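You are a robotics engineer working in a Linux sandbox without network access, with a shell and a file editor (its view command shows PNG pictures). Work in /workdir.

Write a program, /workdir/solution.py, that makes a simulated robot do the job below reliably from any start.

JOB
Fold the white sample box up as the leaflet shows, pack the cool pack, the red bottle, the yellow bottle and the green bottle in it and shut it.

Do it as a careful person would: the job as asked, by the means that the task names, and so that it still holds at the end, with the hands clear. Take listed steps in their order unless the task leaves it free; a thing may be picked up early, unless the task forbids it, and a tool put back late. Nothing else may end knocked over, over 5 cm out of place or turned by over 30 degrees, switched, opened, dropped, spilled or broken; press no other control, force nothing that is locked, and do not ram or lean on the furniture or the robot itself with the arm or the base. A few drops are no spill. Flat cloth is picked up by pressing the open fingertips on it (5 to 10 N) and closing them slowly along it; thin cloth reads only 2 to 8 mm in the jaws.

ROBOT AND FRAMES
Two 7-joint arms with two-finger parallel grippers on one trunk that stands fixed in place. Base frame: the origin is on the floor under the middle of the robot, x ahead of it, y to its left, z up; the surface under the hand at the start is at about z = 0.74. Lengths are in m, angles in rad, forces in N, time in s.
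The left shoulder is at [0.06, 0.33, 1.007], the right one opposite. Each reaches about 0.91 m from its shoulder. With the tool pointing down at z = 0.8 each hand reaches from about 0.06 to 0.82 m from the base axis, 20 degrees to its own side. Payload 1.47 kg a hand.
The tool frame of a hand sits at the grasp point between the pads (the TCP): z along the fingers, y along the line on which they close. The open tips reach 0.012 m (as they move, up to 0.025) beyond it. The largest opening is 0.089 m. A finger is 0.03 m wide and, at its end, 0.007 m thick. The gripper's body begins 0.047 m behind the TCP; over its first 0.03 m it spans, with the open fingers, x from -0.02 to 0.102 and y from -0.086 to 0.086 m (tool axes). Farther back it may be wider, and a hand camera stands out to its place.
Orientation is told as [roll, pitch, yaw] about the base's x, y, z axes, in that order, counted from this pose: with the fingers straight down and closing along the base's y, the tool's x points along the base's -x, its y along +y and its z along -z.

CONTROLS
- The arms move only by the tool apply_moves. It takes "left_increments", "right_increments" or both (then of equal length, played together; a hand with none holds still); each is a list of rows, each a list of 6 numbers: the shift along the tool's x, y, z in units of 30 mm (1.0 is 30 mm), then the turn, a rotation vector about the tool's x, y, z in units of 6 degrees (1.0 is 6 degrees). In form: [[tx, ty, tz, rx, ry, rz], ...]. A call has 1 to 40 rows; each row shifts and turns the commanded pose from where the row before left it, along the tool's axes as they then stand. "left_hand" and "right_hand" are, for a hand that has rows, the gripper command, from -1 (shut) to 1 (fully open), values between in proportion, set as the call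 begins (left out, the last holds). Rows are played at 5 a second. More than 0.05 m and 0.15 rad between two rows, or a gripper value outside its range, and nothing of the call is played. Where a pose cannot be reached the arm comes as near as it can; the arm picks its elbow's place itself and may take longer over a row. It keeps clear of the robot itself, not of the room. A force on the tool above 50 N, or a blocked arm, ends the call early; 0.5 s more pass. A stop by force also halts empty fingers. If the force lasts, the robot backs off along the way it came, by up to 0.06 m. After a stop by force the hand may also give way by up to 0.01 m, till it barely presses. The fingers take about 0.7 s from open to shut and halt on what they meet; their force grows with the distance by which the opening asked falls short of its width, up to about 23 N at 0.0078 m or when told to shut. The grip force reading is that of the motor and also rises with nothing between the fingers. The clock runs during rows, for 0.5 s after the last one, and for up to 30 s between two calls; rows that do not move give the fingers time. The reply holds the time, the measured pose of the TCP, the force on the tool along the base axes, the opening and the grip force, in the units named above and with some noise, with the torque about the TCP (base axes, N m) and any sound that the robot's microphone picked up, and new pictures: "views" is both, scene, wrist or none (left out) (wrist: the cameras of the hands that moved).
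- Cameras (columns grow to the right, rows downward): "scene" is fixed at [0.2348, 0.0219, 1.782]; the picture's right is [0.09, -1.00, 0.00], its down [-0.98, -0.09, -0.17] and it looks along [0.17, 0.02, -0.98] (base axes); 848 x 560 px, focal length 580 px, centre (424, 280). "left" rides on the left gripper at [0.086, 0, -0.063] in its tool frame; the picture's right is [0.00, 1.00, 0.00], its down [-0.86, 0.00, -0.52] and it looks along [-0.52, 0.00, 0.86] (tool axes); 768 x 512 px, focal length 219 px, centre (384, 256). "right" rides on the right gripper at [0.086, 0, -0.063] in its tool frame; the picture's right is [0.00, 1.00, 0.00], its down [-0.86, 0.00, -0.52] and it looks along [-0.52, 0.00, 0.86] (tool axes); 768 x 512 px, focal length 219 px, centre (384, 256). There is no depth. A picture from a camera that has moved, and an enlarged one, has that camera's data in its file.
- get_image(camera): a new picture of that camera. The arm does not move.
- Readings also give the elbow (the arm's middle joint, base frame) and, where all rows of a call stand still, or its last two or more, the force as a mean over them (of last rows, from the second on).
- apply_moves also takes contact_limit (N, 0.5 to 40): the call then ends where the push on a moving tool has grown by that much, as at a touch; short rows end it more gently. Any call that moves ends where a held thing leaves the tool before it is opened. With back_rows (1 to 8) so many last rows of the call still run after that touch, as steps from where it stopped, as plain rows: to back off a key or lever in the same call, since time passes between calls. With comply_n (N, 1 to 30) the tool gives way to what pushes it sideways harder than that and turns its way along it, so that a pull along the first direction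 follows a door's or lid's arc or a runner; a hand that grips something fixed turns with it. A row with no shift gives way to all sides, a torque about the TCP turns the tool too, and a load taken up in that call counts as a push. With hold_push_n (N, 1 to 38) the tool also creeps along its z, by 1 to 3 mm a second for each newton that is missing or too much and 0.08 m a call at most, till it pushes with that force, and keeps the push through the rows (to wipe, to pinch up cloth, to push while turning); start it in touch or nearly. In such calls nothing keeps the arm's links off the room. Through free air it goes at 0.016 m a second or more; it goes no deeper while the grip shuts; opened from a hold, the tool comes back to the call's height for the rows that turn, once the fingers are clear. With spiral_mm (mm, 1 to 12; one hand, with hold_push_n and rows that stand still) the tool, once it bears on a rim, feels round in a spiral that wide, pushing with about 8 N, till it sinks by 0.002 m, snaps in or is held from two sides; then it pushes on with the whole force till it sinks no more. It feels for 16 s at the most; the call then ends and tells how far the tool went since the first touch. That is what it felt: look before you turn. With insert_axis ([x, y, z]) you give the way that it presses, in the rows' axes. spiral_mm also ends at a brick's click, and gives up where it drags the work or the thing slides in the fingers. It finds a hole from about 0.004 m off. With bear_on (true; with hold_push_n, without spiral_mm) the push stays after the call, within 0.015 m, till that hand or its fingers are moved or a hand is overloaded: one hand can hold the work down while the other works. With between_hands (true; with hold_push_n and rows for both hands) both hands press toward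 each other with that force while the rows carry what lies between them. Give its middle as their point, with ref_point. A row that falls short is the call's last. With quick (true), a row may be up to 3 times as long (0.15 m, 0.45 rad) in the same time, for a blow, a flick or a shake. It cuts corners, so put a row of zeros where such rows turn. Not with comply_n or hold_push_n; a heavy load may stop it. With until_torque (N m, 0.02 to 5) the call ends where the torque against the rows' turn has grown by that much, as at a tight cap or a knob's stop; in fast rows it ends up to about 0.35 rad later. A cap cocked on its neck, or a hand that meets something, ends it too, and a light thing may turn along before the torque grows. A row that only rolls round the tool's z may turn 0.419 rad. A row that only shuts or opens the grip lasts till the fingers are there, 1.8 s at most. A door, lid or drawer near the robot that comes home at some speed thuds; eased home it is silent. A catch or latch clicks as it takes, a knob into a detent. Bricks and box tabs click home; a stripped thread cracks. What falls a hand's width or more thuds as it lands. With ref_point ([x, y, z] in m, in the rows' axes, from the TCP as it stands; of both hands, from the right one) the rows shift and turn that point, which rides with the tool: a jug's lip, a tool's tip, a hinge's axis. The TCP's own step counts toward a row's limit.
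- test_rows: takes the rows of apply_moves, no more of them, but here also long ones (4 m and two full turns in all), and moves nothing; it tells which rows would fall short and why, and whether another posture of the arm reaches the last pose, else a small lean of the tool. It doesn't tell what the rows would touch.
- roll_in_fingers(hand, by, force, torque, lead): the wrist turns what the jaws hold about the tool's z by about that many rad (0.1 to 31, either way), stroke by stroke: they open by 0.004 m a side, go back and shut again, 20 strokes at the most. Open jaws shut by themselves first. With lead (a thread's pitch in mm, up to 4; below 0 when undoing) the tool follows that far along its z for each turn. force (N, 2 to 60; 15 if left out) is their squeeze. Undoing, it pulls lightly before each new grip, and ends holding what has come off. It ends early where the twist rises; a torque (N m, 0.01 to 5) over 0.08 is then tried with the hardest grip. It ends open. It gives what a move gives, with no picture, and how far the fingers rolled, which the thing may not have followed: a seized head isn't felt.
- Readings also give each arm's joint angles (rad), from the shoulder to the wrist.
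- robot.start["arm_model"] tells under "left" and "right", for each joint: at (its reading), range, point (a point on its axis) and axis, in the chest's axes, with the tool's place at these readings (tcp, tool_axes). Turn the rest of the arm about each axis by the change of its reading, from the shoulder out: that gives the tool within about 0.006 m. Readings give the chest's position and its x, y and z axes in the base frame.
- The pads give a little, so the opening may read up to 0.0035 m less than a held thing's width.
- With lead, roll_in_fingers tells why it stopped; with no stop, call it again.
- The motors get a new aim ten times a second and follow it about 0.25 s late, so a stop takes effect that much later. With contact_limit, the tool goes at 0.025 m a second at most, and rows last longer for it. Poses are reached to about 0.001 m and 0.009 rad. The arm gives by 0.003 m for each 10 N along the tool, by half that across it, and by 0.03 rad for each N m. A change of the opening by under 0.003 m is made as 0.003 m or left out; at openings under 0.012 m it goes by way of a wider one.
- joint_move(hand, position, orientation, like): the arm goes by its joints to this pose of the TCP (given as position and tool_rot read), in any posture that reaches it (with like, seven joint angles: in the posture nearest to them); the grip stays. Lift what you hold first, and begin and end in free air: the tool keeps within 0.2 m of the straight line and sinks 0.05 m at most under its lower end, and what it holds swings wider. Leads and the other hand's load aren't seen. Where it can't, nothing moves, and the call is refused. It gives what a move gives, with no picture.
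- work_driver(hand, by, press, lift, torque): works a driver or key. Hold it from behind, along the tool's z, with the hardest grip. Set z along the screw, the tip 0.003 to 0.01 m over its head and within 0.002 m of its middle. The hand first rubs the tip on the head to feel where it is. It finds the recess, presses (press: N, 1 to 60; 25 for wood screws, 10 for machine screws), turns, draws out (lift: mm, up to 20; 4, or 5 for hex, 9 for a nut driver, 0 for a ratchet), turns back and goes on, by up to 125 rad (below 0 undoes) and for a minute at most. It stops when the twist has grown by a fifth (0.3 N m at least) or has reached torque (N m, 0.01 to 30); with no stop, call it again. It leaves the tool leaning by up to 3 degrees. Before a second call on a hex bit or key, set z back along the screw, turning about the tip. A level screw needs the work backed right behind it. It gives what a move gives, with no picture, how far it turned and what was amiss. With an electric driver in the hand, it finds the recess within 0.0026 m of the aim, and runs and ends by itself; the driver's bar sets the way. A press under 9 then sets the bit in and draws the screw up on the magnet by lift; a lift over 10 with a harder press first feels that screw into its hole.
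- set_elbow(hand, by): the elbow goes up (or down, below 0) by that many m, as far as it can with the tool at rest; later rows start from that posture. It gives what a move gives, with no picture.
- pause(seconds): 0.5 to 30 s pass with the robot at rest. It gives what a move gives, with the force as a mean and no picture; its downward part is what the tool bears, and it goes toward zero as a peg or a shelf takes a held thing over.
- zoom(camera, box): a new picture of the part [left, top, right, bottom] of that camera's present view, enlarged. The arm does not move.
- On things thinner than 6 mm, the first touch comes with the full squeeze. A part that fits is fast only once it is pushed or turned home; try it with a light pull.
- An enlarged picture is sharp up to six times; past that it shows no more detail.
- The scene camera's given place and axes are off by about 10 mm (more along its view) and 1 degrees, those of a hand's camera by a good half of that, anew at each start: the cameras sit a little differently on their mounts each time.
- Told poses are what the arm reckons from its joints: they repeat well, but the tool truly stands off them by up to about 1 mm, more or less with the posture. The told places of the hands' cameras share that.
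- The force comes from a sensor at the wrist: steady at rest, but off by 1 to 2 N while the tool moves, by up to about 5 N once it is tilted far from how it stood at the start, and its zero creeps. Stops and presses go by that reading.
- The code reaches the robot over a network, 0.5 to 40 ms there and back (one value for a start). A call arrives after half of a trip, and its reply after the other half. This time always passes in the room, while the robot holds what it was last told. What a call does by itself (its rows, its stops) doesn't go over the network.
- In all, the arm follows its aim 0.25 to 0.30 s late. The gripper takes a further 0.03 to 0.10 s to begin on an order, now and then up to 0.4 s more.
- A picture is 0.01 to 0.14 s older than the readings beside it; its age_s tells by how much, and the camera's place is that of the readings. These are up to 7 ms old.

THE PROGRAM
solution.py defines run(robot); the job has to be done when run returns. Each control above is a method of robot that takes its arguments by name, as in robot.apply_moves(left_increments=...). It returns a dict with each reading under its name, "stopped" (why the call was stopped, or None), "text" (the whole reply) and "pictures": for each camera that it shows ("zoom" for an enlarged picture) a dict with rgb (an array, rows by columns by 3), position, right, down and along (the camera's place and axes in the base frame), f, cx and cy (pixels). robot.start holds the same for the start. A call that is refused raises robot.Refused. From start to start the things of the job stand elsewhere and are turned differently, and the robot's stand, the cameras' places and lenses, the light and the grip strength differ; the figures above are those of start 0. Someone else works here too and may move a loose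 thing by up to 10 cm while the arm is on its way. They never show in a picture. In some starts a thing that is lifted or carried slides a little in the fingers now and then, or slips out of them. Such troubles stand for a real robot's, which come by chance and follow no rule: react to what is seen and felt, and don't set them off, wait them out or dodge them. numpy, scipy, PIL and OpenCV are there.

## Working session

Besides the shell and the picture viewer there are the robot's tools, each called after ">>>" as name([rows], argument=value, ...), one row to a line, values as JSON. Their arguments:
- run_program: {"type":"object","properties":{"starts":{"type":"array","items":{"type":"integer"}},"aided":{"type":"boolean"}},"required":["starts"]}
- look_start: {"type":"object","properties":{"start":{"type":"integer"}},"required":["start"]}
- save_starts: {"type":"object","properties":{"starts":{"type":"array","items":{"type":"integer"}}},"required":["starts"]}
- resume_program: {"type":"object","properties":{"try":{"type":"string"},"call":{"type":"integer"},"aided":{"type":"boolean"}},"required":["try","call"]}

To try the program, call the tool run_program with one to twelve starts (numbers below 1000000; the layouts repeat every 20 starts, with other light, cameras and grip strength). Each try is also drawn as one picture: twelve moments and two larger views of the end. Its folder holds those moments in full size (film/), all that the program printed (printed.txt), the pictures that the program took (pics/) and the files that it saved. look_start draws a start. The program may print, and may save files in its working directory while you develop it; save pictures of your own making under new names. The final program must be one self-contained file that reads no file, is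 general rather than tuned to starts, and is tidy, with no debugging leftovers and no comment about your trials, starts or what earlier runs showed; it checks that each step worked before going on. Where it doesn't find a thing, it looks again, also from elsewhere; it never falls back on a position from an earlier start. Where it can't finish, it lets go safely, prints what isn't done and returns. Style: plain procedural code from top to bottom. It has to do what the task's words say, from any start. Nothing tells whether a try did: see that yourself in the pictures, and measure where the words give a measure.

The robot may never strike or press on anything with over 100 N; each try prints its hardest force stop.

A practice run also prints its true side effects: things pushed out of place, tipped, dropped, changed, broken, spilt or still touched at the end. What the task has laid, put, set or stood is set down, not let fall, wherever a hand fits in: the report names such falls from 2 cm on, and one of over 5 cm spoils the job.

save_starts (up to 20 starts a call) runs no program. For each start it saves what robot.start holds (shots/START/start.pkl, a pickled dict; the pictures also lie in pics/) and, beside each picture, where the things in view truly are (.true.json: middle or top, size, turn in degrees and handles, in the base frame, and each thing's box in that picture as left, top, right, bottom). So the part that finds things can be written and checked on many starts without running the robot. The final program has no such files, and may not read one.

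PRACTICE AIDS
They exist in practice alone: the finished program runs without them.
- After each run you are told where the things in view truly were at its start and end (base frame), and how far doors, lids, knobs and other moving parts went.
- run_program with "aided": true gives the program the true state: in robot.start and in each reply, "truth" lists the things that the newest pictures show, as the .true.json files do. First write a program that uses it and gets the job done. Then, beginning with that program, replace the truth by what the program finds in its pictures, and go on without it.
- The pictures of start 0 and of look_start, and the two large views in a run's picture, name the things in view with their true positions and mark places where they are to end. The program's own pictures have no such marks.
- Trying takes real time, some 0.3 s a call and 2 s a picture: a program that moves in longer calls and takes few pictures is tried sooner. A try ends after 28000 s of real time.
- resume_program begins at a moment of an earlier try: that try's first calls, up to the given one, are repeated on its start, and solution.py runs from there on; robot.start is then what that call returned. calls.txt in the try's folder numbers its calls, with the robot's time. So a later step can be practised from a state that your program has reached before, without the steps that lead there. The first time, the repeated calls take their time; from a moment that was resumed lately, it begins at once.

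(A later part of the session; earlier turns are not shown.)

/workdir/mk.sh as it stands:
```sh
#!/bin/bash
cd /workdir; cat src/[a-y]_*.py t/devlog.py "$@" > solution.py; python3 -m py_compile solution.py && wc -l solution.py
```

```bash
cd /workdir; cat src/f_plan.py src/g_tray.py src/y_main.py; cat t/x.py t/steps.py t/devlog.py t/lib.py t/show.py
```

```text
# ---------------------------------------------------------------- making room to work

CELL = 5
MAP_X, MAP_Y = np.arange(100, 1000, CELL), np.arange(-450, 750, CELL)
OUTLINE = RIMS[0][::8] * (1, 1, 0)


def map_table(views):
    """Find the table's near edge, and for each cell of the table how far it is from other things."""
    cells = np.stack(np.meshgrid(MAP_X, MAP_Y, 4.0, indexing='ij'), -1)[:, :, 0]
    votes, sights = np.zeros((2,) + cells.shape[:2])
    for view in views:
        light = cv2.GaussianBlur(view.light, (0, 0), 0.9)
        slope = np.sqrt(sum(cv2.Sobel(light, -1, *order) ** 2 for order in ((1, 0), (0, 1))).mean(2)) / 8
        sharp = slope - cv2.blur(np.minimum(slope, 0.03), (15, 15)) > max(0.009, 2.5 * np.percentile(slope, 25))
        pixels = project(view, cells)
        edge = sample(cv2.dilate(sharp.astype(np.float32), np.ones((3, 3))), pixels) > 0.3
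        weight = (sample(view.clear, pixels) > 0.99) * unit(camera(view)[0] - cells)[..., 2] ** 3
        votes += weight * ndimage.binary_dilation(edge)
        sights += weight
    blank = np.zeros(sights.shape, np.uint8)
    for panel in PANELS.values():
        corners = box_point(np.c_[panel[3], np.zeros(len(panel[3]))])[:, :2] - (MAP_X[0], MAP_Y[0])
        cv2.fillConvexPoly(blank, np.round(corners[:, ::-1] / CELL).astype(np.int32), 1)
    blank = ndimage.distance_transform_edt(1 - blank) < 4.5
    things = (votes > 0.45 * sights) & ~blank
    ahead = (MAP_Y > -250) & (MAP_Y < 550)
    lines = things[:, ahead].sum(1) > 0.7 * (~blank[:, ahead]).sum(1)
    S.edge = MAP_X[lines & (MAP_X < min(400, box_point(MIDDLE)[0] - 80))].max(initial=MAP_X[0]) - CELL
    things[MAP_X < S.edge + 20] = False
    labels, _ = ndimage.label(things)
    things &= np.bincount(labels.ravel())[labels] > 150
    things = ndimage.binary_fill_holes(ndimage.binary_closing(things, np.ones((7, 7))))
    S.room = CELL * (ndimage.distance_transform_edt(~things) - ndimage.distance_transform_edt(things) + 1)


def placed(places, points):
    """Where points of the box lie for each of many places (x, y, yaw)."""
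    x, y, yaw = np.moveaxis(np.asarray(places), -1, 0)[..., None]
    return (x + cos(yaw) * points[:, 0] - sin(yaw) * points[:, 1],
            y + sin(yaw) * points[:, 0] + cos(yaw) * points[:, 1])


def crowding(places, points):
    """How badly these points of the box come near other things or the robot."""
    x, y = placed(places, points)
    room = ndimage.map_coordinates(S.room, [(x - MAP_X[0]) / CELL, (y - MAP_Y[0]) / CELL], order=1, mode='nearest')
    return (np.maximum(0, 25 - np.minimum(room, x - 150).min(-1)) / 8) ** 2


def awkwardness(places, points, best):
    """How ill these places suit the work, given the place that suits the arms best."""
    x, y, yaw = np.moveaxis(places, -1, 0)
    stretch = np.hypot(x - S.arms['right'].points[0, 0], y - S.arms['right'].points[0, 1])
    return (crowding(places, points) + ((x - best[0]) / 50) ** 2 + ((y - best[1]) / 50) ** 2
            + (wrap(yaw - best[2]) / 7) ** 2 + (np.maximum(0, stretch - 680) / 20) ** 2
            + (np.maximum(0, S.edge + 110 - x) / 8) ** 2)


def best_place(points, best):
    places = best + np.mgrid[-100:101:10, -80:161:10, -16:17:2].reshape(3, -1).T
    return places[np.argmin(awkwardness(places, points, best))]


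def place_of(box):
    return vec(box['x'], box['y'], box['yaw'])


def box_at(place):
    return {**S.box, 'x': place[0], 'y': place[1], 'yaw': place[2]}


def plan_drag(goal):
    """Places that take the flat blank to the goal, clear of other things."""
    middles = np.moveaxis(np.mgrid[250:730:15, 40:520:15, -180:180:5], 0, -1).astype(float)
    places = np.stack([part[..., 0] for part in placed(middles, -MIDDLE[None])] + [middles[..., 2]], -1)
    overhang = np.maximum(0, S.edge + 170 - middles[..., 0]) / 20
    cost = (1 + 3 * crowding(places, OUTLINE) + overhang ** 2).ravel()
    nodes = np.arange(cost.size).reshape(places.shape[:3])
    links = []
    for step in np.mgrid[-1:2, -1:2, -1:2].reshape(3, -1).T[:13]:
        a, b = nodes[1:-1, 1:-1].ravel(), np.roll(nodes, step, (0, 1, 2))[1:-1, 1:-1].ravel()
        links.append((np.linalg.norm(step) * (cost[a] + cost[b]), a, b))
    length, a, b = (np.concatenate(part) for part in zip(*links))
    places = places.reshape(-1, 3)
    first, last = (np.argmin(np.hypot(*(places - end)[:, :2].T) + 3 * abs(wrap(places[:, 2] - end[2])))
                   for end in (place_of(S.box), goal))
    before = dijkstra(sparse.csr_matrix((length, (a, b)), (cost.size,) * 2), False, last, True)[1]
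    route = [first]
    while before[route[-1]] >= 0:
        route.append(before[route[-1]])
    path = np.vstack([place_of(S.box), places[route[1:-1]], goal])
    path[:, 2] = np.unwrap(path[:, 2], period=360)
    path[1:-1] = (path[:-2] + path[1:-1] + path[2:]) / 3
    return path


def drag(path):
    """Press the left hand's open fingers on a wing or a side and slide the blank along the path,
    as far as that hold allows."""
    def pressing(place, spot, by=np.zeros(3)):
        return on_box(spot + by, axes(-UP, -np.sign(spot[0]) * EX), OPEN, box=box_at(place))

    def lasts(spot):
        for count, place in enumerate(path):
            position, rot = pose = pressing(place, spot)
            if (not 250 < np.linalg.norm((position - S.arms['left'].points[0])[:2]) < 680
                    or abs(roll_of('left', pose)) > 150 or position[0] - 50 * abs(rot[0, 1]) < S.edge + 15):
                return count
        return len(path)

    wings, sides = ([vec(s * x, y, CARD + 0.4) for s in (-1, 1)] for x, y in ((111, 178), (118, 0)))
    spot = max(wings, key=lasts)
    if lasts(spot) < min(4, len(path)):
        spot = max(wings + sides, key=lasts)
    path = path[:lasts(spot)]
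    if len(path) < 2:
        raise Trouble('the blank is out of reach')
    travel({'left': pressing(path[0], spot, UP * 130)}, 150)
    seen = spot_blank(snap('left'))
    if seen and apart(seen, S.box) > 20:
        return
    go('left', pressing(path[0], spot, UP * 35), OPEN)
    lower('left', pressing(path[0], spot, UP * 6))
    rest = force('left')[2]
    go('left', pressing(path[0], spot, -give('left') @ UP * 18), step=3, settle=2)
    load = 18
    for k in range(1, len(path), 6):
        load += np.clip(0.6 * (18 - force('left')[2] + rest), -4, 4)
        by = -give('left') @ UP * load
        go('left', [pressing(place, spot, by) for place in path[k:k + 6]], step=14, swing=4.5, settle=2)
        S.box = box_at(path[k:k + 6][-1])
    go('left', shifted('left', UP * 60))


FOLDING_ROOM = np.vstack([OUTLINE, [(165, -30, 0), (165, 30, 0), (150, -110, 0), (20, -200, 0)]])
FOLDING_PLACE = vec(450, 240, -62)


def lay_out():
    """Slide the blank to where both hands can work on it."""
    swing_to('right', parked('right'))
    swing_to('left', lookout('left', S.aim['left'][0], 320))
    grip('right', 0, 0)
    first = spot_blank(S.views[0])
    views = [find_blank(box_point(MIDDLE, first) if first else S.aim['left'][0]), snap('right')]
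    for hand, spot in (('right', vec(560, -60)), ('right', None), ('left', vec(640, 330))):
        travel({hand: parked(hand) if spot is None else lookout(hand, spot, 340)}, 200)
        views += [] if spot is None else [snap(hand)]
    map_table(S.views + views)
    goal = best_place(FOLDING_ROOM, FOLDING_PLACE)
    least = awkwardness(goal[None], FOLDING_ROOM, FOLDING_PLACE)[0]
    for count in range(8):
        if awkwardness(place_of(S.box)[None], FOLDING_ROOM, FOLDING_PLACE)[0] < least + 0.8 + 0.5 * count:
            return
        drag(plan_drag(goal))
        find_blank(box_point(MIDDLE))
    raise Trouble('the blank could not be slid into place')


# ---------------------------------------------------------------- steps 2 to 5: the tray

UPRIGHT = axes(-UP, EY)
HOLDING = {'left': axes(vec(0.12, 0, -1), EY), 'right': axes(vec(-0.22, 0.3, -1), EY)}
SIGN = {'left': -1, 'right': 1}


def stands_out(rot, way):
    """How far the shut fingers stand out from their middle in this direction."""
    return 15 * abs(way @ rot[:, 0]) + 7 * abs(way @ rot[:, 1])


def hover(poses, grips, clear=75):
    """Bring the hands to poses(), which follows the box, and make sure that the box is still there."""
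    for _ in range(4):
        travel(poses(), clear, grips)
        if stayed(list(grips)):
            return
        overview(hands=list(grips))
    raise Trouble('the box does not stay in sight')


def hold_base(hand, spot, load, worker_tip):
    """Press the base down with one hand, the other waiting above worker_tip."""
    rot = HOLDING[hand]
    tip = vec(*spot, CARD + 0.4 + 0.9 * stands_out(rot, UP))
    for _ in range(3):
        hover(lambda: {hand: on_box(tip + UP * 60, rot), other(hand): on_box(worker_tip + UP * 65, UPRIGHT)},
              dict(left=0, right=0))
        lower(hand, on_box(tip + UP * 8, rot))
        rest = force(hand)
        go(hand, [on_box(tip, rot), on_box(tip - give(hand) @ UP * min(load, 25), rot)], step=4, settle=2)
        for _ in range(4):
            miss = force(hand) - rest - UP * load
            if np.linalg.norm(miss) < 3.5:
                break
            go(hand, shifted(hand, give(hand, 0.4 if load > 25 else 1) @ miss), settle=2)
        S.eased = on_box(tip + UP, rot)
        if stayed(HANDS):
            return
        free_base(hand)
    raise Trouble('the box does not stay in place')


def free_base(hand):
    go(hand, S.eased, step=6)
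    go(hand, shifted(hand, UP * 70))


def pry_side(hand):
    """Push a finger against the cut edge of a flat side and lift that edge by friction."""
    out, width, push = EX * SIGN[hand], 43, 12
    edge = out * (96.5 + width + 7) + UP * 0.4
    lower(hand, on_box(edge + out * 6 + UP * 5, UPRIGHT))
    rest, yields = force(hand), give(hand)
    go(hand, [on_box(edge + out * d - yields @ UP * 4, UPRIGHT) for d in (6, -3.5)], step=3, settle=2)
    for _ in range(6):
        miss = force(hand) - rest - out * push - UP * 2.5
        if fingertips(hand)[2] > 2:
            return
        if fingertips(hand)[2] < -0.4:
            miss[2] = max(miss[2], 0)
        if abs(miss @ out) < 1.8 and abs(miss[2]) < 2.5:
            break
        go(hand, shifted(hand, -out * 2.5 if miss @ out < 3 - push else yields @ miss), settle=2)
    start = aimed_tips(hand) + yields @ (force(hand) - rest)
    for angles in (np.arange(2.5, 13, 2.5), np.arange(15, 46, 2.5)):
        path = []
        for angle in angles:
            radial, rising = out * cos(angle) + UP * sin(angle), UP * cos(angle) - out * sin(angle)
            lead = yields @ (rising * 4.5 * min(1, angle / 13) - radial * push)
            path.append(on_box(start + width * (radial - out) - 1.5 * (rising - UP) + lead, UPRIGHT))
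        go(hand, path, step=10, settle=2)
        start = start + 0.7 * yields @ radial * np.clip((force(hand) - rest) @ radial - push, -4, 4)
    tips = fingertips(hand)
    go(hand, [on_box(tip, UPRIGHT) for tip in (tips + out * 8, edge + out * 5 + UP * tips[2])], step=10)


def fold_side(hand):
    """Fold a side up, and far enough over that it stays up."""
    name, out = hand + ' side', EX * SIGN[hand]
    crease = out * 96.5 + UP * 1.5

    def pushing(angle):
        if angle < 90:
            tip = out * (43 * cos(angle) + 1.5 * sin(angle)) + UP * min(36, 43 * sin(angle) - 9)
        else:
            tip = out * (36 * cos(angle) + 1.5 * sin(angle)) + UP * (36 * sin(angle) - 1.5 * cos(angle))
        return on_box(crease + tip + out * 7, UPRIGHT)

    for _ in range(4):
        hold_base(other(hand), (-55 if hand == 'right' else 30, 15), 30, out * 153)
        if S.box.get(name, 0) < 12:
            pry_side(hand)
        lower(hand, on_box(out * 153 + UP * 3, UPRIGHT))
        go(hand, [pushing(a) for a in (*range(15, 91, 5), *np.linspace(100, 154, 8))], step=12, settle=2)
        go(hand, [pushing(a) for a in np.linspace(154, 90, 5)]
           + [on_box(crease + out * 36 + UP * z, UPRIGHT) for z in (39, 70)], step=15)
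        free_base(other(hand))
        S.box[name] = 75
        overview({name: (0, 110), hand + ' front ear': (-20, 5), hand + ' back ear': (-20, 5)})
        if S.box[name] > 55:
            return
    raise Trouble(f'the {name} does not stay up')


def sweep_ear(hand, end, start):
    """With the box held, swing an ear in: end is -1 for the front, 1 for the back."""
    s = SIGN[hand]

    def pushing(angle, off=0):
        along, inward = cos(angle) * end * EY - sin(angle) * s * EX, -sin(angle) * end * EY - cos(angle) * s * EX
        tip = vec(96.5 * s, 65.8 * end, 7) + 34 * along - inward * (1.5 + off + stands_out(UPRIGHT, inward))
        return on_box(tip, UPRIGHT)

    position, rot = pushing(0, start)
    go(hand, (position + UP * 60, rot), 0)
    lower(hand, (position, rot))
    go(hand, [pushing(a) for a in range(0, 171, 10)], step=12, settle=2)
    go(hand, [pushing(a) for a in range(150, 69, -20)] + [(pushing(70)[0] + UP * 70, rot)])


def fold_front_ear(hand):
    name = hand + ' front ear'
    for _ in range(3):
        hold_base(other(hand), (-45 if hand == 'right' else 25, 25), 20, vec(146 * SIGN[hand], -100, 7))
        sweep_ear(hand, -1, 33)
        free_base(other(hand))
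        S.box[name] = 88
        overview({name: (0, 120), hand + ' side': (35, 100)})
        if S.box[name] > 70:
            return
    raise Trouble(f'the {name} does not stay in')


def side_pinch(pitch, z=7):
    """The left hand's hold on the left side, with the blank's front pitched up."""
    pivot, tilt = vec(0, 115, 0), turn(EX, -pitch)
    return on_box(pivot + tilt @ (vec(-96.5, 12, z) - pivot), tilt @ UPRIGHT, CARD)


def raise_front():
    """Tip the blank up by its left side, get a finger under the front wall and raise that."""
    def finger(y, z, lean):
        return on_box(vec(20, y, z), axes(vec(0, sin(lean), -cos(lean)), EX))

    def under(pitch, angle, lean, depth):
        pivot = vec(0, 115, 0)
        _, y, z = pivot + turn(EX, -pitch) @ (vec(0, -69 - 90.3 * cos(angle), 90.3 * sin(angle)) - pivot)
        half = 13 + 0.3 * max(0, depth - 33)
        return finger(y - half * cos(lean) + depth * sin(lean), z - half * sin(lean) - depth * cos(lean), lean)

    hover(lambda: dict(left=side_pinch(0, 70), right=on_box(vec(135, -30, 70), UPRIGHT)), dict(left=50, right=0))
    lower('left', (side_pinch(0, 8)[0] - box_axes() @ EX * 3.5, side_pinch(0)[1]))
    go('left', side_pinch(0, 8), 0, step=1, settle=2)
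    if not 0.5 < opening('left') < 6:
        raise Trouble('the left side is not in the fingers')
    lower('right', on_box(vec(135, -30, 32), UPRIGHT))
    go('right', on_box(vec(103, -30, 32), UPRIGHT), step=8, settle=2)
    go('right', [on_box(vec(115, -30, z), UPRIGHT) for z in (32, 80)] + [finger(-185, 70, 30)])
    lower('right', finger(-178, 8, 30))
    go('left', side_pinch(11), step=6, swing=3, settle=2)
    go('right', under(11, 0, 30, 43), step=8, settle=2)
    pitches = (9.5, 8, 6.5, 5, 3.5, 2, 0)
    move(dict(left=[side_pinch(p) for p in pitches],
< truncated 19 characters >=[under(p, 35 * (1 - p / 11), 30, 43) for p in pitches]), step=5, settle=2)
    go('left', shifted('left', -give('left') @ UP * 8), settle=2)
    go('right', [under(0, *stage) for stage in ((42, 25, 40), (50, 18, 34), (58, 10, 28), (66, 0, 20),
                                                (74, 0, 18), (82, 0, 18))] + [finger(-77.5, 75, 0)],
       step=8, swing=4.5, settle=2)
    S.box.update({'front': 87, 'top': 6, 'inner': 5, 'left side': 90, 'right side': 75})
    track(HANDS)


def roll_front():
    """Roll the raised wall over the ears and down inside, and pinch it home with the left hand."""
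    across, yields = axes(-UP, EX), give('right')

    def finger(y, z, push, rot=across):
        return on_box(vec(25, y, z) + yields @ vec(0, *push), rot)

    def over(angle, radius):
        return finger(-76 + radius * sin(angle) - 1.5 * cos(angle), 44.7 + radius * cos(angle) + 1.5 * sin(angle),
                      (4 * cos(angle), -5 * sin(angle)))

    def inside(angle, push, lean=0):
        return finger(-63.5 + 33 * cos(angle) + 1.5 * sin(angle) + 7 * cos(lean),
                      46 - 33 * sin(angle) - 7 * sin(lean), push, turn(EX, -lean) @ across)

    go('right', [over(*stage) for stage in ((10, 32), (20, 34), (30, 37), (40, 40), (50, 43), (60, 46))]
       + [finger(-28, 63, (1, -5))], step=8, settle=2)
    go('right', [finger(-27, 54, (-2, -6)), inside(0, (-3, -6)), inside(20, (-4, -12)), inside(40, (-4, -14)),
                 inside(55, (-5, -7), 5), inside(64, (-5, -4), 10)], step=4, swing=3, settle=2)
    leaning = turn(EY, 10) @ turn(EX, -12) @ across
    go('right', [finger(-38, 7, push, leaning) for push in ((-4, -3), (-1, -18))], step=3, swing=3, settle=2)
    grip('left', 30)
    rot = turn(EY, -12) @ axes(-UP, -EX)
    go('left', shifted('left', vec(-10, 0, 60)))
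    go('left', on_box(vec(-66, -53, 70), rot, 55), 55, settle=2)
    lower('left', on_box(vec(-62, -53, 10), rot, 55))
    for gap in (40, 28):
        go('left', on_box(vec(-62, gap / 2 - 72, 10), rot, gap), gap, step=4, settle=1)
    go('right', [finger(-36, 8, (0, 0), leaning), on_box(vec(45, -25, 80), leaning)], step=10)
    go('left', on_box(vec(-62, -65.6, 10), rot, 10), 0, step=3, settle=4)
    grip('left', 30)
    go('left', [shifted('left', UP * 90), shifted('left', vec(-40, 0, 110))])


def seat_front(x):
    """Press the front wall's top, so that its tabs snap into their slots."""
    rot = axes(-UP, EX)
    travel({'right': on_box(vec(x, -65.6, 75), rot)}, 75)
    lower('right', on_box(vec(x, -65.6, 52), rot))
    go('right', on_box(vec(x, -65.6, 46.2) - give('right') @ UP * 22, rot), step=3, settle=2)
    go('right', [on_box(vec(x, -65.6, z), rot) for z in (48, 60)], step=6)


def lock_front():
    roll_front()
    seat_front(30)
    S.box.update({'top': 90, 'inner': 90, 'left front ear': 90, 'right front ear': 90})
    overview()


def begin(robot):
    S.robot, S.last, S.clicks = robot, robot.start, 0
    S.mounts, S.mount_doubt = {(hand, k): 0.0 for hand in HANDS for k in range(6)}, 5
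    S.arms = {hand: read_arm(robot.start, hand) for hand in HANDS}
    S.aim = {hand: read_pose(robot.start, hand) for hand in HANDS}
    S.views = [make_view(robot.start, hand) for hand in HANDS]


def lock_front():
    D.show = ['front', 'top', 'inner', 'left side', 'right side', 'left front ear', 'right front ear']
    span = 80
    def finger(y, z, side=97, push=(0, 0)):
        tilt = np.degrees(np.arcsin(max(0, z - 30) / span))
        middle = vec(side - span / 2 * cos(tilt), y, z - span / 2 * sin(tilt)) + yields @ vec(0, *push)
        return on_box(middle, axes(vec(-sin(tilt), 0, -cos(tilt)), EY), span)
    def edge(angle):
        return finger(-85.5 - 90.3 * cos(angle), 90.3 * sin(angle) - 17, 113)
    def over(angle, radius, side):
        return finger(-84 + radius * sin(angle) - 1.5 * cos(angle), 44.7 + radius * cos(angle) + 1.5 * sin(angle), side, (4 * cos(angle), -5 * sin(angle)))
    def inside(angle, radius, push, x):
        return finger(-48.5 + radius * cos(angle) + 1.5 * sin(angle), 46 - radius * sin(angle), x, push)
    yields = give('right'); C = ('scene', 'right')
    go('right', [on_box(vec(20, y, z), axes(-UP, EX)) for y, z in ((-110, 66), (-160, 50))], step=15); peek('off', C)
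    go('right', finger(-172, 50, 113), span, settle=2); peek('open', C); yields = give('right')
    go('right', [edge(a) for a in range(40, 91, 10)], step=10, settle=2); peek('90', C)
    go('right', [over(a, r, 113) for a, r in ((10, 32), (20, 34), (30, 37), (40, 40))], step=8, settle=2); peek('40', C)
    go('right', [over(45, 41.5, 97), over(50, 43, 97), over(60, 46, 97), finger(-20, 63, 97, (1, -5))], step=8, settle=2); peek('70', C)
    for y, z in ((-22, 55), (-25, 50), (-26, 46)):
        go('right', finger(y, z, 97, (-1, -4)), step=4, settle=2); peek('%d %d' % (y, z), C)
    for a, r, x, push in ((15, 27, 98, (-2, -4)), (30, 30, 98, (-3, -5)), (42, 32, 136.5, (-4, -5)), (57, 35, 136.5, (-4, -4))):
        go('right', inside(a, r, push, x), step=6, settle=2); peek('in %d' % a, C)
        if force('right')[2] > 15: return
    go('right', on_box(vec(96.5, -29, 8) + yields @ vec(0, -4, -2), UPRIGHT, CARD), 0, step=2, settle=4); peek('clamp', C); print(opening('right'))
    grip('left', 30); peek('let go', C); D.peek = HANDS
    rot = axes(-UP, -EX)
    go('left', shifted('left', vec(-10, 0, 60)))
    go('left', on_box(vec(-50, -65.6, 70), rot, 70), 70, settle=2); peek('above', ('left',))
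    lower('left', on_box(vec(-50, -65.6, 9), rot, 10)); peek('over', C)
    grip('left', 0, 5); peek('shut', C); print(opening('left'))
    grip('left', 30)
    go('left', [shifted('left', UP * 90), shifted('left', vec(-40, 0, 110))]); peek('free', C)
    grip('right', 20); go('right', shifted('right', UP * 70)); peek('free', C)
    grip('right', 0, 0); seat_front(30); peek('seated', C); print(S.clicks)
    S.box.update({'top': 90, 'inner': 90, 'left front ear': 90, 'right front ear': 90, 'right side': 90, 'front': 90})
    overview()
STEPS = [('laid', lay_out), ('cal', calibrate), ('rs', lambda: fold_side('right')), ('ls', lambda: fold_side('left')),
         ('le', lambda: fold_front_ear('left')), ('re', lambda: fold_front_ear('right')), ('raised', lambda: raise_front()), ('front', lambda: lock_front())]

# ================= dev only
import pickle, builtins, time as _time, traceback
np.set_printoptions(precision=1, suppress=True, linewidth=170)
D = SimpleNamespace(calls=0, truth={}, fresh={})
class Proxy:
    def __init__(s, robot):
        s.r = robot; s.start = robot.start; s.Refused = robot.Refused; s.note(robot.start, 'start')
    def note(s, r, name):
        D.fresh = {t['name'].replace('white sample ', ''): t for t in r.get('truth') or []} if r.get('pictures') else D.fresh
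        if r.get('pictures'):
            D.truth.update(D.fresh)
            pickle.dump(dict(reply={k: v for k, v in {**getattr(S, 'last', {}), **r}.items() if k != 'pictures'}, pics={k: {a: b for a, b in p.items() if a != 'rgb'} for k, p in r['pictures'].items()},
                             box=getattr(S, 'box', None), mounts=getattr(S, 'mounts', None), table=getattr(S, 'table', 740.)), open('v%03d.pkl' % D.calls, 'wb'))
        if r.get('stopped'): print('   [%d] STOP' % D.calls, r['stopped'][:90])
        if r.get('heard'): print('   [%d] HEARD' % D.calls, r['heard'])
    def __getattr__(s, name):
        def call(**kw):
            r = getattr(s.r, name)(**kw); D.calls += 1; s.note(r, name); trace(name, kw, r); return r
        return call
TN = {'front': 'front wall', 'top': 'wall top', 'inner': 'inner wall', 'back': 'back wall', 'lid': 'lid', 'flap': 'lid flap', 'left wing': 'left lid wing', 'right wing': 'right lid wing'}
PIV = {'box left side': (-96.5, 0), 'box right side': (96.5, 0), 'box front wall': (0, -69), 'box back wall': (0, 69)}
def true_box(T):
    if 'box' not in T: return None
    b = T['box']; A = [(0, 0)]; B = [b['centre'][:2]]; y = b['yaw']
    for k, v in PIV.items():
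        if k in T: A.append(v); B.append(T[k]['pivot'][:2])
    A = np.array(A, float); B = 1000*np.array(B)
    if len(A) > 3:
        H = (A-A.mean(0)).T @ (B-B.mean(0)); y += np.clip(wrap(np.degrees(np.arctan2(H[0, 1]-H[1, 0], H[0, 0]+H[1, 1]))-y), -0.5, 0.5)*0.7
    c = (B - A @ turn(UP, y)[:2, :2].T).mean(0)
    out = dict(x=c[0], y=c[1], yaw=y)
    for k in PANELS:
        if 'box '+TN.get(k, k) in T and 'now' in T['box '+TN.get(k, k)]: out[k] = T['box '+TN.get(k, k)]['now']
    return out
def short(k): return ''.join(w[0] for w in k.split()) if ' ' in k else k
def report(tag=''):
    b = getattr(S, 'box', None); t = true_box(D.fresh); s = '[%d] t%.0f %s' % (D.calls, S.last['time'], tag)
    if b:
        s += ' box %.0f %.0f %.1f seen %.2f' % (b['x'], b['y'], b['yaw'], b.get('seen', 0))
        if t: s += ' err %s %.1f' % (vec(b['x']-t['x'], b['y']-t['y'], 0) @ box_axes()[:, :2], wrap(b['yaw']-t['yaw']))
        s += ' ' + ' '.join('%s %.0f/%s' % (short(k), b.get(k, 0), '%.0f' % t[k] if t and k in t else '?') for k in PANELS if abs(b.get(k, 0)) > 2 or (t and abs(t.get(k, 0)) > 2))
    print(s)
def save(name):
    st = {k: v for k, v in vars(S).items() if k not in ('robot', 'views')}
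    st['last'] = {k: v for k, v in S.last.items() if k != 'pictures'}
    pickle.dump((st, D.calls), open('S_%s.pkl' % name, 'wb'))
def load(robot, path):
    st, D.calls = pickle.load(open(path, 'rb')); vars(S).update(st); S.robot = Proxy(robot); S.views = []

def stages(robot, steps, frm=None, upto=None):
    """frm: 'runs/046_start6:cal'"""
    names = [n for n, _ in steps]
    if frm:
        d, n = frm.split(':'); load(robot, '/workdir/runs/%s/S_%s.pkl' % (d, n)); steps = steps[names.index(n)+1:]
    else: begin(Proxy(robot))
    try:
        for n, f in steps:
            f(); report(n); save(n)
            if n == upto: break
    except Exception:
        print(traceback.format_exc()[-700:]); snap('left'); snap('right'); report('failed')

def trace(name, kw, r):
    import sys
    fr = sys._getframe(2); st = []
    while fr and len(st) < 3:
        if fr.f_code.co_name not in ('move', 'go', 'grip', 'snap', '<listcomp>', '<lambda>', 'stages', 'run'): st.append('%s:%d' % (fr.f_code.co_name, fr.f_lineno))
        fr = fr.f_back
        if fr and fr.f_code.co_name == 'stages': break
    s = '%d %s' % (D.calls, '<'.join(st))
    if 'time' in r:
        keep = S.last; S.last = r
        if getattr(S, 'box', None):
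            for h in HANDS:
                if h+'_increments' in kw or kw.get('hand') == h or max(map(abs, r[h+'_force'])) > 3:
                    s += ' | %s%s tip%s F%s g%.1f' % (h[0].upper(), len(kw.get(h+'_increments', [])), fingertips(h), force(h), opening(h))
        S.last = keep
        if r.get('stopped'): s += ' STOP'
    elif r.get('truth') and getattr(S, 'box', None):
        t = true_box(D.fresh)
        if t: s += ' %s true %s %.1f ' % (kw.get('camera'), vec(t['x']-S.box['x'], t['y']-S.box['y'], 0) @ box_axes()[:, :2], wrap(t['yaw']-S.box['yaw'])) + ' '.join('%s %.0f' % (short(k), t[k]) for k in PANELS if abs(t.get(k, 0)) > 2)
    open('trace.txt', 'a').write(s+'\n')

def peek(tag='', cams=('scene',)):
    T = {}
    for c in cams: S.robot.get_image(camera=c); T.update(D.fresh)
    t = true_box(T) or {}
    print(tag, ' '.join('%s%s F%s' % (h[0].upper(), fingertips(h), force(h)) for h in HANDS if h in D.peek),
          vec(t['x']-S.box['x'], t['y']-S.box['y'], 0) @ box_axes()[:, :2] if t else '', ' '.join('%s %.0f' % (short(k), T['box '+TN.get(k, k)]['now']) for k in D.show if 'box '+TN.get(k, k) in T))
D.peek = ('right',); D.show = list(PANELS)[1:]
import glob, json, pickle, time, numpy as np
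from PIL import Image
exec(''.join(open(f).read() for f in sorted(glob.glob('/workdir/src/[a-y]_*.py'))))
np.set_printoptions(precision=2, suppress=True, linewidth=170)
def reset():
    S.table = 740.0; S.mounts = {(h, k): 0.0 for h in HANDS for k in range(6)}; S.mount_doubt = 5
reset()
def truth(n):
    T = {}
    for c in ('scene', 'left', 'right'):
        for t in json.load(open(f'/workdir/shots/{n}/pics/000_{c}.true.json'))['things']: T[t['name']] = t
    return T
def start(n): return pickle.load(open(f'/workdir/shots/{n}/start.pkl', 'rb'))
def draw(view, box, name, k=2, crop=True):
    im = cv2.resize(view.rgb, None, fx=k, fy=k, interpolation=cv2.INTER_CUBIC)
    m = cv2.resize(view.clear, None, fx=k, fy=k) < 0.5
    im[m] = im[m]*[0.6, 0.6, 0.6]+[60, 0, 60]
    mounts = box if ('left', 0) in box else None
    idx, found, across, w = match_edges(view, box, mounts, 2)
    px = project(view, placed_rims(box)[0][idx], mounts)
    for p, f, a, s in zip(px, found, across, w):
        ok = s > 0.3 and abs((p-f) @ a) < 1
        cv2.circle(im, tuple(int(v) for v in ((p*k-0.5)*16).round()), 18, (0, 200, 0) if ok else (255, 0, 0), -1, cv2.LINE_AA, 4)
    if crop and len(px):
        c = (px.min(0)+px.max(0))/2*k; r = max((px.max(0)-px.min(0))*[1, 1.5])*k/2+30
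        Image.fromarray(im).crop((c[0]-r, c[1]-r/1.5, c[0]+r, c[1]+r/1.5)).save(name)
    else: Image.fromarray(im).save(name)
_d = open('/workdir/t/devlog.py').read()
exec(_d[_d.index("TN = {"):_d.index("def report")])
def rec(run, n):
    """view(s) saved at call n of a run"""
    d = pickle.load(open(f'{run}/v{n:03d}.pkl', 'rb')); out = {}
    if run not in rec.idx: rec.idx[run] = {(tuple(np.round(j['position'], 4)), round(j['age_s'], 3), round(j['f'])): f for f in glob.glob(run+'/pics/*.json') if 'true' not in f for j in [json.load(open(f))]}
    for k, p in d['pics'].items():
        if k == 'scene': continue
        f = rec.idx[run].get((tuple(np.round(p['position'], 4)), round(p['age_s'], 3), round(p['f'])))
        if f is None: f = min(rec.idx[run].items(), key=lambda kv: np.linalg.norm(np.array(kv[0][0])-p['position'])+abs(kv[0][1]-p['age_s'])*1e-2+abs(kv[0][2]-p['f']))[1]
        p['rgb'] = np.array(Image.open(f[:-4]+'png').convert('RGB'))
        v = make_view({**d['reply'], 'pictures': {k: p}}, k); v.d = d; v.n = n; v.file = f[:-4]+'png'
        v.T = {t['name'].replace('white sample ', ''): t for t in d['reply'].get('truth') or []}; v.true = true_box(v.T); out[k] = v
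    return list(out.values())
rec.idx = {}
def recs(run): return [v for f in sorted(glob.glob(run+'/v*.pkl')) for v in rec(run, int(f.split('/v')[-1][:-4]))]
def err(b, t): return np.r_[vec(b['x']-t['x'], b['y']-t['y'], 0) @ turn(UP, t['yaw'])[:, :2], wrap(b['yaw']-t['yaw'])]
import sys
exec(open('/workdir/t/lib.py').read())
run = sys.argv[1]; files = []
for n in sys.argv[2:]:
    for v in rec('/workdir/runs/'+run, int(n)):
        S.mounts = v.d['mounts']; S.mount_doubt = 2; v = [w for w in rec('/workdir/runs/'+run, int(n)) if w.hand == v.hand][0]
        b = v.d['box']; draw(v, b, '/tmp/s%s.png' % n); files.append('/tmp/s%s.png' % n)
        f = fit_box([v], b, {}, (2,)); print(n, v.hand, 'seen %.2f merit %.0f' % (f['seen'], f['merit']))
import os; os.system('python3 /workdir/dev/mont.py 2 750 ' + ' '.join(files))
```

```bash
cd /workdir; cat dev/mk.sh; wc -l dev/*.py; sed -n 1,200p dev/ops.py | head -150
```

```text
#!/bin/bash
cd /workdir; cat "$@" > solution.py
   83 dev/base.py
   26 dev/e1.py
   49 dev/e10.py
   58 dev/e11.py
   60 dev/e12.py
   60 dev/e13.py
   66 dev/e14.py
   79 dev/e15.py
   82 dev/e16.py
   80 dev/e17.py
   24 dev/e2.py
   16 dev/e3.py
   17 dev/e4.py
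    8 dev/e5.py
    4 dev/e6.py
   13 dev/e7.py
    3 dev/e8.py
   59 dev/e9.py
   26 dev/fitk.py
   21 dev/grip_rect.py
   70 dev/kin.py
    8 dev/mont.py
  156 dev/ops.py
   19 dev/ortho.py
   19 dev/outl.py
 1106 total
QUIET = True
UP = np.array([0, 0, 1.0]); EX = np.array([1.0, 0, 0]); EY = np.array([0, 1.0, 0])
GIVE = np.array([0.9, 0.78, 1.05, 1.25, 0.8, 1.2, 1.0])*1e-3
def unit(v): v = np.array(v, float); return v/np.linalg.norm(v)
def axrot(a, d): return Rot.from_rotvec(unit(a)*np.radians(d)).as_matrix()
def cs(d): return np.cos(np.radians(d)), np.sin(np.radians(d))
def V(*a): return np.array(a, float)
def mv(h, w, **kw): return go(**{h: w}, **kw)
def grip(h, gap, hold=4, **kw): return go(**{h[0]+'g': gcmd(gap)}, hold=hold, **kw)
def other(h): return 'left' if h == 'right' else 'right'
def look(tag='', cam='scene', name=None):
    pic(cam, name); print(tag, end=' '); ang()
def comp(h):
    """mm of give for each N on the tip, box axes"""
    p, R, P, A = Arm(G.start0, h).fk(np.array(G.last[h+'_joint angles']))
    J = np.cross(A, p + R[:, 2]*0.024 - P).T
    return G.Rb.T @ (1000*(J*GIVE) @ J.T + 0.19*np.eye(3) + 0.08*np.outer(R[:, 2], R[:, 2])) @ G.Rb
def shift(h, d):
    p, R = G.cmd[h]; return (p + G.Rb @ np.array(d, float)/1000, R)
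def reach(R, m): return 15*abs(m @ R[:, 0]) + 7*abs(m @ R[:, 1])
def press(h, xy, R, force=25, z=3.4):
    t = V(*xy, z+reach(R, UP)*0.9)
    down(h, BP(t+UP*8, R)); F0 = F(h)
    mv(h, [BP(t, R), BP(t - comp(h) @ UP*force, R)], step=0.004, hold=2)
    for i in range(3):
        e = F(h) - F0 - UP*force
        if np.linalg.norm(e) < 3.5: break
        mv(h, shift(h, comp(h) @ e), hold=2)
    G.off[h] = BP(t+UP*1, R)
    print('press', h, i, tipnow(h).round(1), (F(h)-F0).round(1))
def down(h, w): mv(h, w, step=0.02, hold=2, contact_limit=6)
def unpress(h, dz=70):
    p, R = G.off[h]; mv(h, G.off[h], step=0.006); mv(h, (p+UP*dz/1000, R))
def rise(h, dz=100): mv(h, shift(h, UP*dz))
def lift(h, R, hinge, out, L, force, tan, upto, stops=(12.5,), gap=0.0):
    hinge = np.array(hinge, float); out = np.array(out, float)
    e = hinge + out*(L+reach(R, out)+500*gap); e[2] = 0.4
    down(h, BP(e+out*6+UP*5, R, gap=gap)); F0 = F(h); C = comp(h)
    mv(h, [BP(e+out*6-C @ UP*4, R, gap=gap), BP(e-out*3.5-C @ UP*4, R, gap=gap)], step=0.003, hold=2)
    want = out*force + UP*2.5
    for i in range(5):
        d = F(h) - F0 - want; QUIET or print('  pre', (tipnow(h)-e).round(1), (F(h)-F0).round(1))
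        if tipnow(h)[2] > 1.8: raise RuntimeError('RODE')
        if tipnow(h)[2] < -0.4: d[2] = max(d[2], 0)
        if abs(d @ out) < 0.15*force and abs(d[2]) < 2.5: break
        if (F(h)-F0) @ out < 3: mv(h, shift(h, -out*2.5), hold=2)
        else: mv(h, shift(h, C @ d), hold=2)
    t0 = tipnow(h); c0 = 1000*G.Rb.T @ (G.cmd[h][0] + G.cmd[h][1][:, 2]*tipz(gap) - G.c) + C @ (F(h)-F0)
    def axes(a):
        c, s = cs(a); return out*c + UP*s, UP*c - out*s
    def at(a):
        er, et = axes(a)
        return BP(c0 + L*(er-out) - 1.5*(et-UP) - C @ (er*force - et*tan*min(1, a/13)), R, gap=gap)
    a0 = 0
    for a in (*stops, upto):
        mv(h, [at(b) for b in np.arange(a0+2.5, a+0.1, 2.5)], step=0.01, hold=2); a0 = a
        er, et = axes(a); d = tipnow(h) - t0 + out*L; f = F(h)-F0
        QUIET or print('  a', a, 'meas %.1f r %.1f rad %.1f tan %.1f' % (np.degrees(np.arctan2(d[2], d @ out)), np.linalg.norm(d), f @ er, -f @ et))
        c0 = c0 + C @ er*np.clip(f @ er - force, -4, 4)*0.7
    t = tipnow(h)
    mv(h, [BP(t+out*8, R), BP(e+out*5+UP*t[2], R), BP(e+out*5+UP*2.5, R)], step=0.01)
    return F0
def holdR(h): return frame([0.12, 0, -1], [0, 1, 0]) if h == 'left' else frame([-0.22, 0.3, -1], [0, 1, 0])
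def fold(w, RW, hinge, out, L, hxy, RH, force=12, tan=4.5, top=168):
    h = other(w); hinge = V(*hinge, 1.5); out = V(*out, 0); half = reach(RW, out)
    go(**{h: BP([*hxy, 60], RH), w: BP(hinge+out*(L+half+6)+UP*60, RW)})
    press(h, hxy, RH, 30)
    F0 = lift(w, RW, hinge, out, L, force, tan, 45)
    r = L-7
    def at(th):
        c, sn = cs(th)
        if th < 90: return hinge + out*(L*c+1.5*sn+half) + UP*min(r, L*sn-9)
        return hinge + out*(r*c+1.5*sn+half) + UP*(r*sn-1.5*c)
    mv(w, [BP(at(t), RW) for t in range(15, 91, 5)], step=0.012, hold=2); print('  90', tipnow(w).round(1), (F(w)-F0).round(1))
    mv(w, [BP(at(t), RW) for t in np.linspace(100, top, 9)], step=0.012, hold=2); print('  top', tipnow(w).round(1), (F(w)-F0).round(1)); look('held')
    mv(w, [BP(at(t), RW) for t in np.linspace(top, 90, 5)] + [BP(hinge+out*35+UP*(r+3), RW), BP(hinge+out*38+UP*70, RW)], step=0.015); unpress(h); look('free')
def side(s, w):
    fold(w, frame([0, 0, -1], [0, 1, 0]), (96.5*s, 0), (s, 0), 43, (-55 if s > 0 else 30, 15), holdR(other(w)))
def ear(s, t, w, top=170, hxy=None):
    """s: +1 right, t: -1 front / +1 back"""
    h = other(w); hxy = hxy or [-45 if s > 0 else 25, -25*t]; RH = holdR(h); RW = frame(-UP, EY)
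    o = V(96.5*s, 65.8*t, 7)
    def at(a, gap=0, r=34):
        c, sn = cs(a); d = c*t*EY - sn*s*EX; m = -sn*t*EY - c*s*EX
        return o + r*d - m*(1.5+gap+reach(RW, m))
    go(**{h: BP([*hxy, 70], RH), w: BP(at(0, 33)+UP*60, RW)})
    press(h, hxy, RH, 20)
    down(w, BP(at(0, 33), RW)); F0 = F(w)
    mv(w, [BP(at(b), RW) for b in np.arange(0, 41, 10)], step=0.012, hold=2); print('  40', tipnow(w).round(1), (F(w)-F0).round(1)); look('held')
    mv(w, [BP(at(b), RW) for b in np.arange(50, top+1, 10)], step=0.012, hold=2); print('  top', tipnow(w).round(1), (F(w)-F0).round(1)); look('held')
    mv(w, [BP(at(b), RW) for b in np.arange(top, 69, -20)] + [BP(at(70)+UP*70, RW)]); unpress(h); look('free')
def pry(h, R, hinge, out, pt, n, force, tan, upto, stops, auto=False):
    """pt: contact point on the flat card, n: outward normal of the contact"""
    hinge = V(*hinge, 1.5); out = V(*out, 0); n = unit([*n, 0]); L = (V(*pt, 0)-hinge) @ out
    e = V(*pt, 0.4) + n*reach(R, n)
    down(h, BP(e+n*6+UP*5, R)); F0 = F(h); C = comp(h)
    mv(h, [BP(e+n*6-C @ UP*4, R), BP(e-n*3-C @ UP*4, R)], step=0.003, hold=2)
    want = n*force + UP*2.5
    for i in range(5):
        d = F(h) - F0 - want; QUIET or print('  pre', (tipnow(h)-e).round(1), (F(h)-F0).round(1))
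        if tipnow(h)[2] > 1.8: raise RuntimeError('RODE')
        if tipnow(h)[2] < -0.4: d[2] = max(d[2], 0)
        if abs(d @ n) < 0.15*force and abs(d[2]) < 2.5: break
        if (F(h)-F0) @ n < 3: mv(h, shift(h, -n*2.5), hold=2)
        else: mv(h, shift(h, C @ d), hold=2)
    t0 = tipnow(h); c0 = 1000*G.Rb.T @ (G.cmd[h][0] + G.cmd[h][1][:, 2]*tipz(0) - G.c) + C @ (F(h)-F0)
    def axes(a):
        c, s = cs(a); er = out*c + UP*s; return er, UP*c - out*s, n + (n @ out)*(er-out)
    def at(a):
        er, et, m = axes(a)
        return BP(c0 + L*(er-out) - 1.0*(et-UP) - C @ (m*force - et*tan*min(1, a/13)), R)
    a0 = 0
    for a in (*stops, upto):
        er, et, m = axes((a+a0)/2)
        kw = dict(hold_push_n=force, insert_axis=[float(v) for v in -R.T @ m]) if auto else {}
        r = mv(h, [at(b) for b in np.linspace(a0, a, int((a-a0)/2.4)+1)[1:]], step=0.01, hold=2, **kw); a0 = a
        if auto: print(r['text'][:150].replace('\n', ' '), '...', r['text'][-200:].replace('\n', ' '))
        er, et, m = axes(a); d = tipnow(h) - t0 + out*L; f = F(h)-F0
        print('  a', a, 'meas %.1f r %.1f n %.1f tan %.1f' % (np.degrees(np.arctan2(d[2], d @ out)), np.hypot(d[2], d @ out), f @ m, -f @ et), f.round(1))
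        if not auto: c0 = c0 + C @ m*np.clip(f @ m - force, -4, 4)*0.8
    look('pried'); mv(h, shift(h, n*14), step=0.005, hold=2); print('  off', (1000*(meas(h)[0]-G.cmd[h][0])).round(1)); G.cmd[h] = (meas(h)[0], G.cmd[h][1])
    return F0
def front(w='left', x0=-40):
    h = other(w); RW = frame(-UP, -EX); RH = holdR(h); half = 7
    def P(y, z): return BP([x0, y-half, z], RW)
    def see(tag):
        pic(w, 'f'+tag); pic('scene'); a = angles()
        print(tag, tipnow(w).round(1), (F(w)-F0).round(1), 'g %.1f' % (1000*G.last[w+'_finger_gap']), [a.get(k) for k in ('front wall', 'wall top', 'inner wall', 'left side', 'right side', 'left front ear', 'right front ear')])
    n = unit([-1, -0.5, 0]); R1 = frame(-UP, [n[1], -n[0], 0])
    go(**{h: BP([25, -15, 80], RH), w: BP(V(-90.4, -159.3, 80)+n*13, R1)})
    press(h, [25, -15], RH, 32)
    F0 = pry(w, R1, (0, -69), (0, -1), (-90.4, -159.3), n[:2], 11, 3, 50, (12.5,), auto=False); look("lifted")
    if angles()["front wall"] < 10: return
    unpress(h, 10); press(h, [30, 35], RH, 25)
    mv(w, [BP([-110, -175, 60], R1), P(-170, 60)]); down(w, P(-168, 3)); F0 = F(w)
    mv(w, [P(-69-90.3*cs(a)[0]-1.5*cs(a)[1], min(75, 90.3*cs(a)[1]-12)) for a in range(10, 91, 5)], step=0.012, hold=2); see('90')
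    for aa in ((10, 20, 30), (40, 50, 60), (70, 80, 90)):
        mv(w, [P(-69+30*cs(a)[1]-1.5*cs(a)[0], 44.7+30*cs(a)[0]+1.5*cs(a)[1]) for a in aa], step=0.008, hold=2); see('a%d' % aa[-1])
    g = 0.042
    mv(w, BP([x0, -54, 46], RW, gap=g), lg=gcmd(g), step=0.004, hold=3); see('open')
    for z in (36, 24, 12):
        mv(w, BP([x0, -54, z], RW, gap=g), step=0.004, hold=2); see('z%d' % z)
    unpress(h)
    r = go(left=BP([x0, -65.6, 12], RW, gap=g), lg=-1, hold=4); print([k for k in r if 'left' not in k and 'right' not in k]); see('shut')
    grip(w, 0.03); rise(w, 90); see('free')
def drag(h, c1, yaw1, s=-1, cam=1, force=18):
    R = frame(-UP, EX*cam); g = 0.0888; t = V(111*s, 178, 3.4); M = V(0, 0.057, 0)
    jmove(h, BP(t+UP*80, R, gap=g)); mv(h, BP(t+UP*6, R, gap=g), hold=2); F0 = F(h)
    mv(h, BP(t-comp(h) @ UP*force, R, gap=g), step=0.003, hold=2); print('drag press', tipnow(h).round(1), (F(h)-F0).round(1))
    m0 = G.c+G.Rb @ M; y0 = G.yaw; m1 = V(*c1, 0.74)+rz(yaw1) @ M; n = 3; k0 = 0
```

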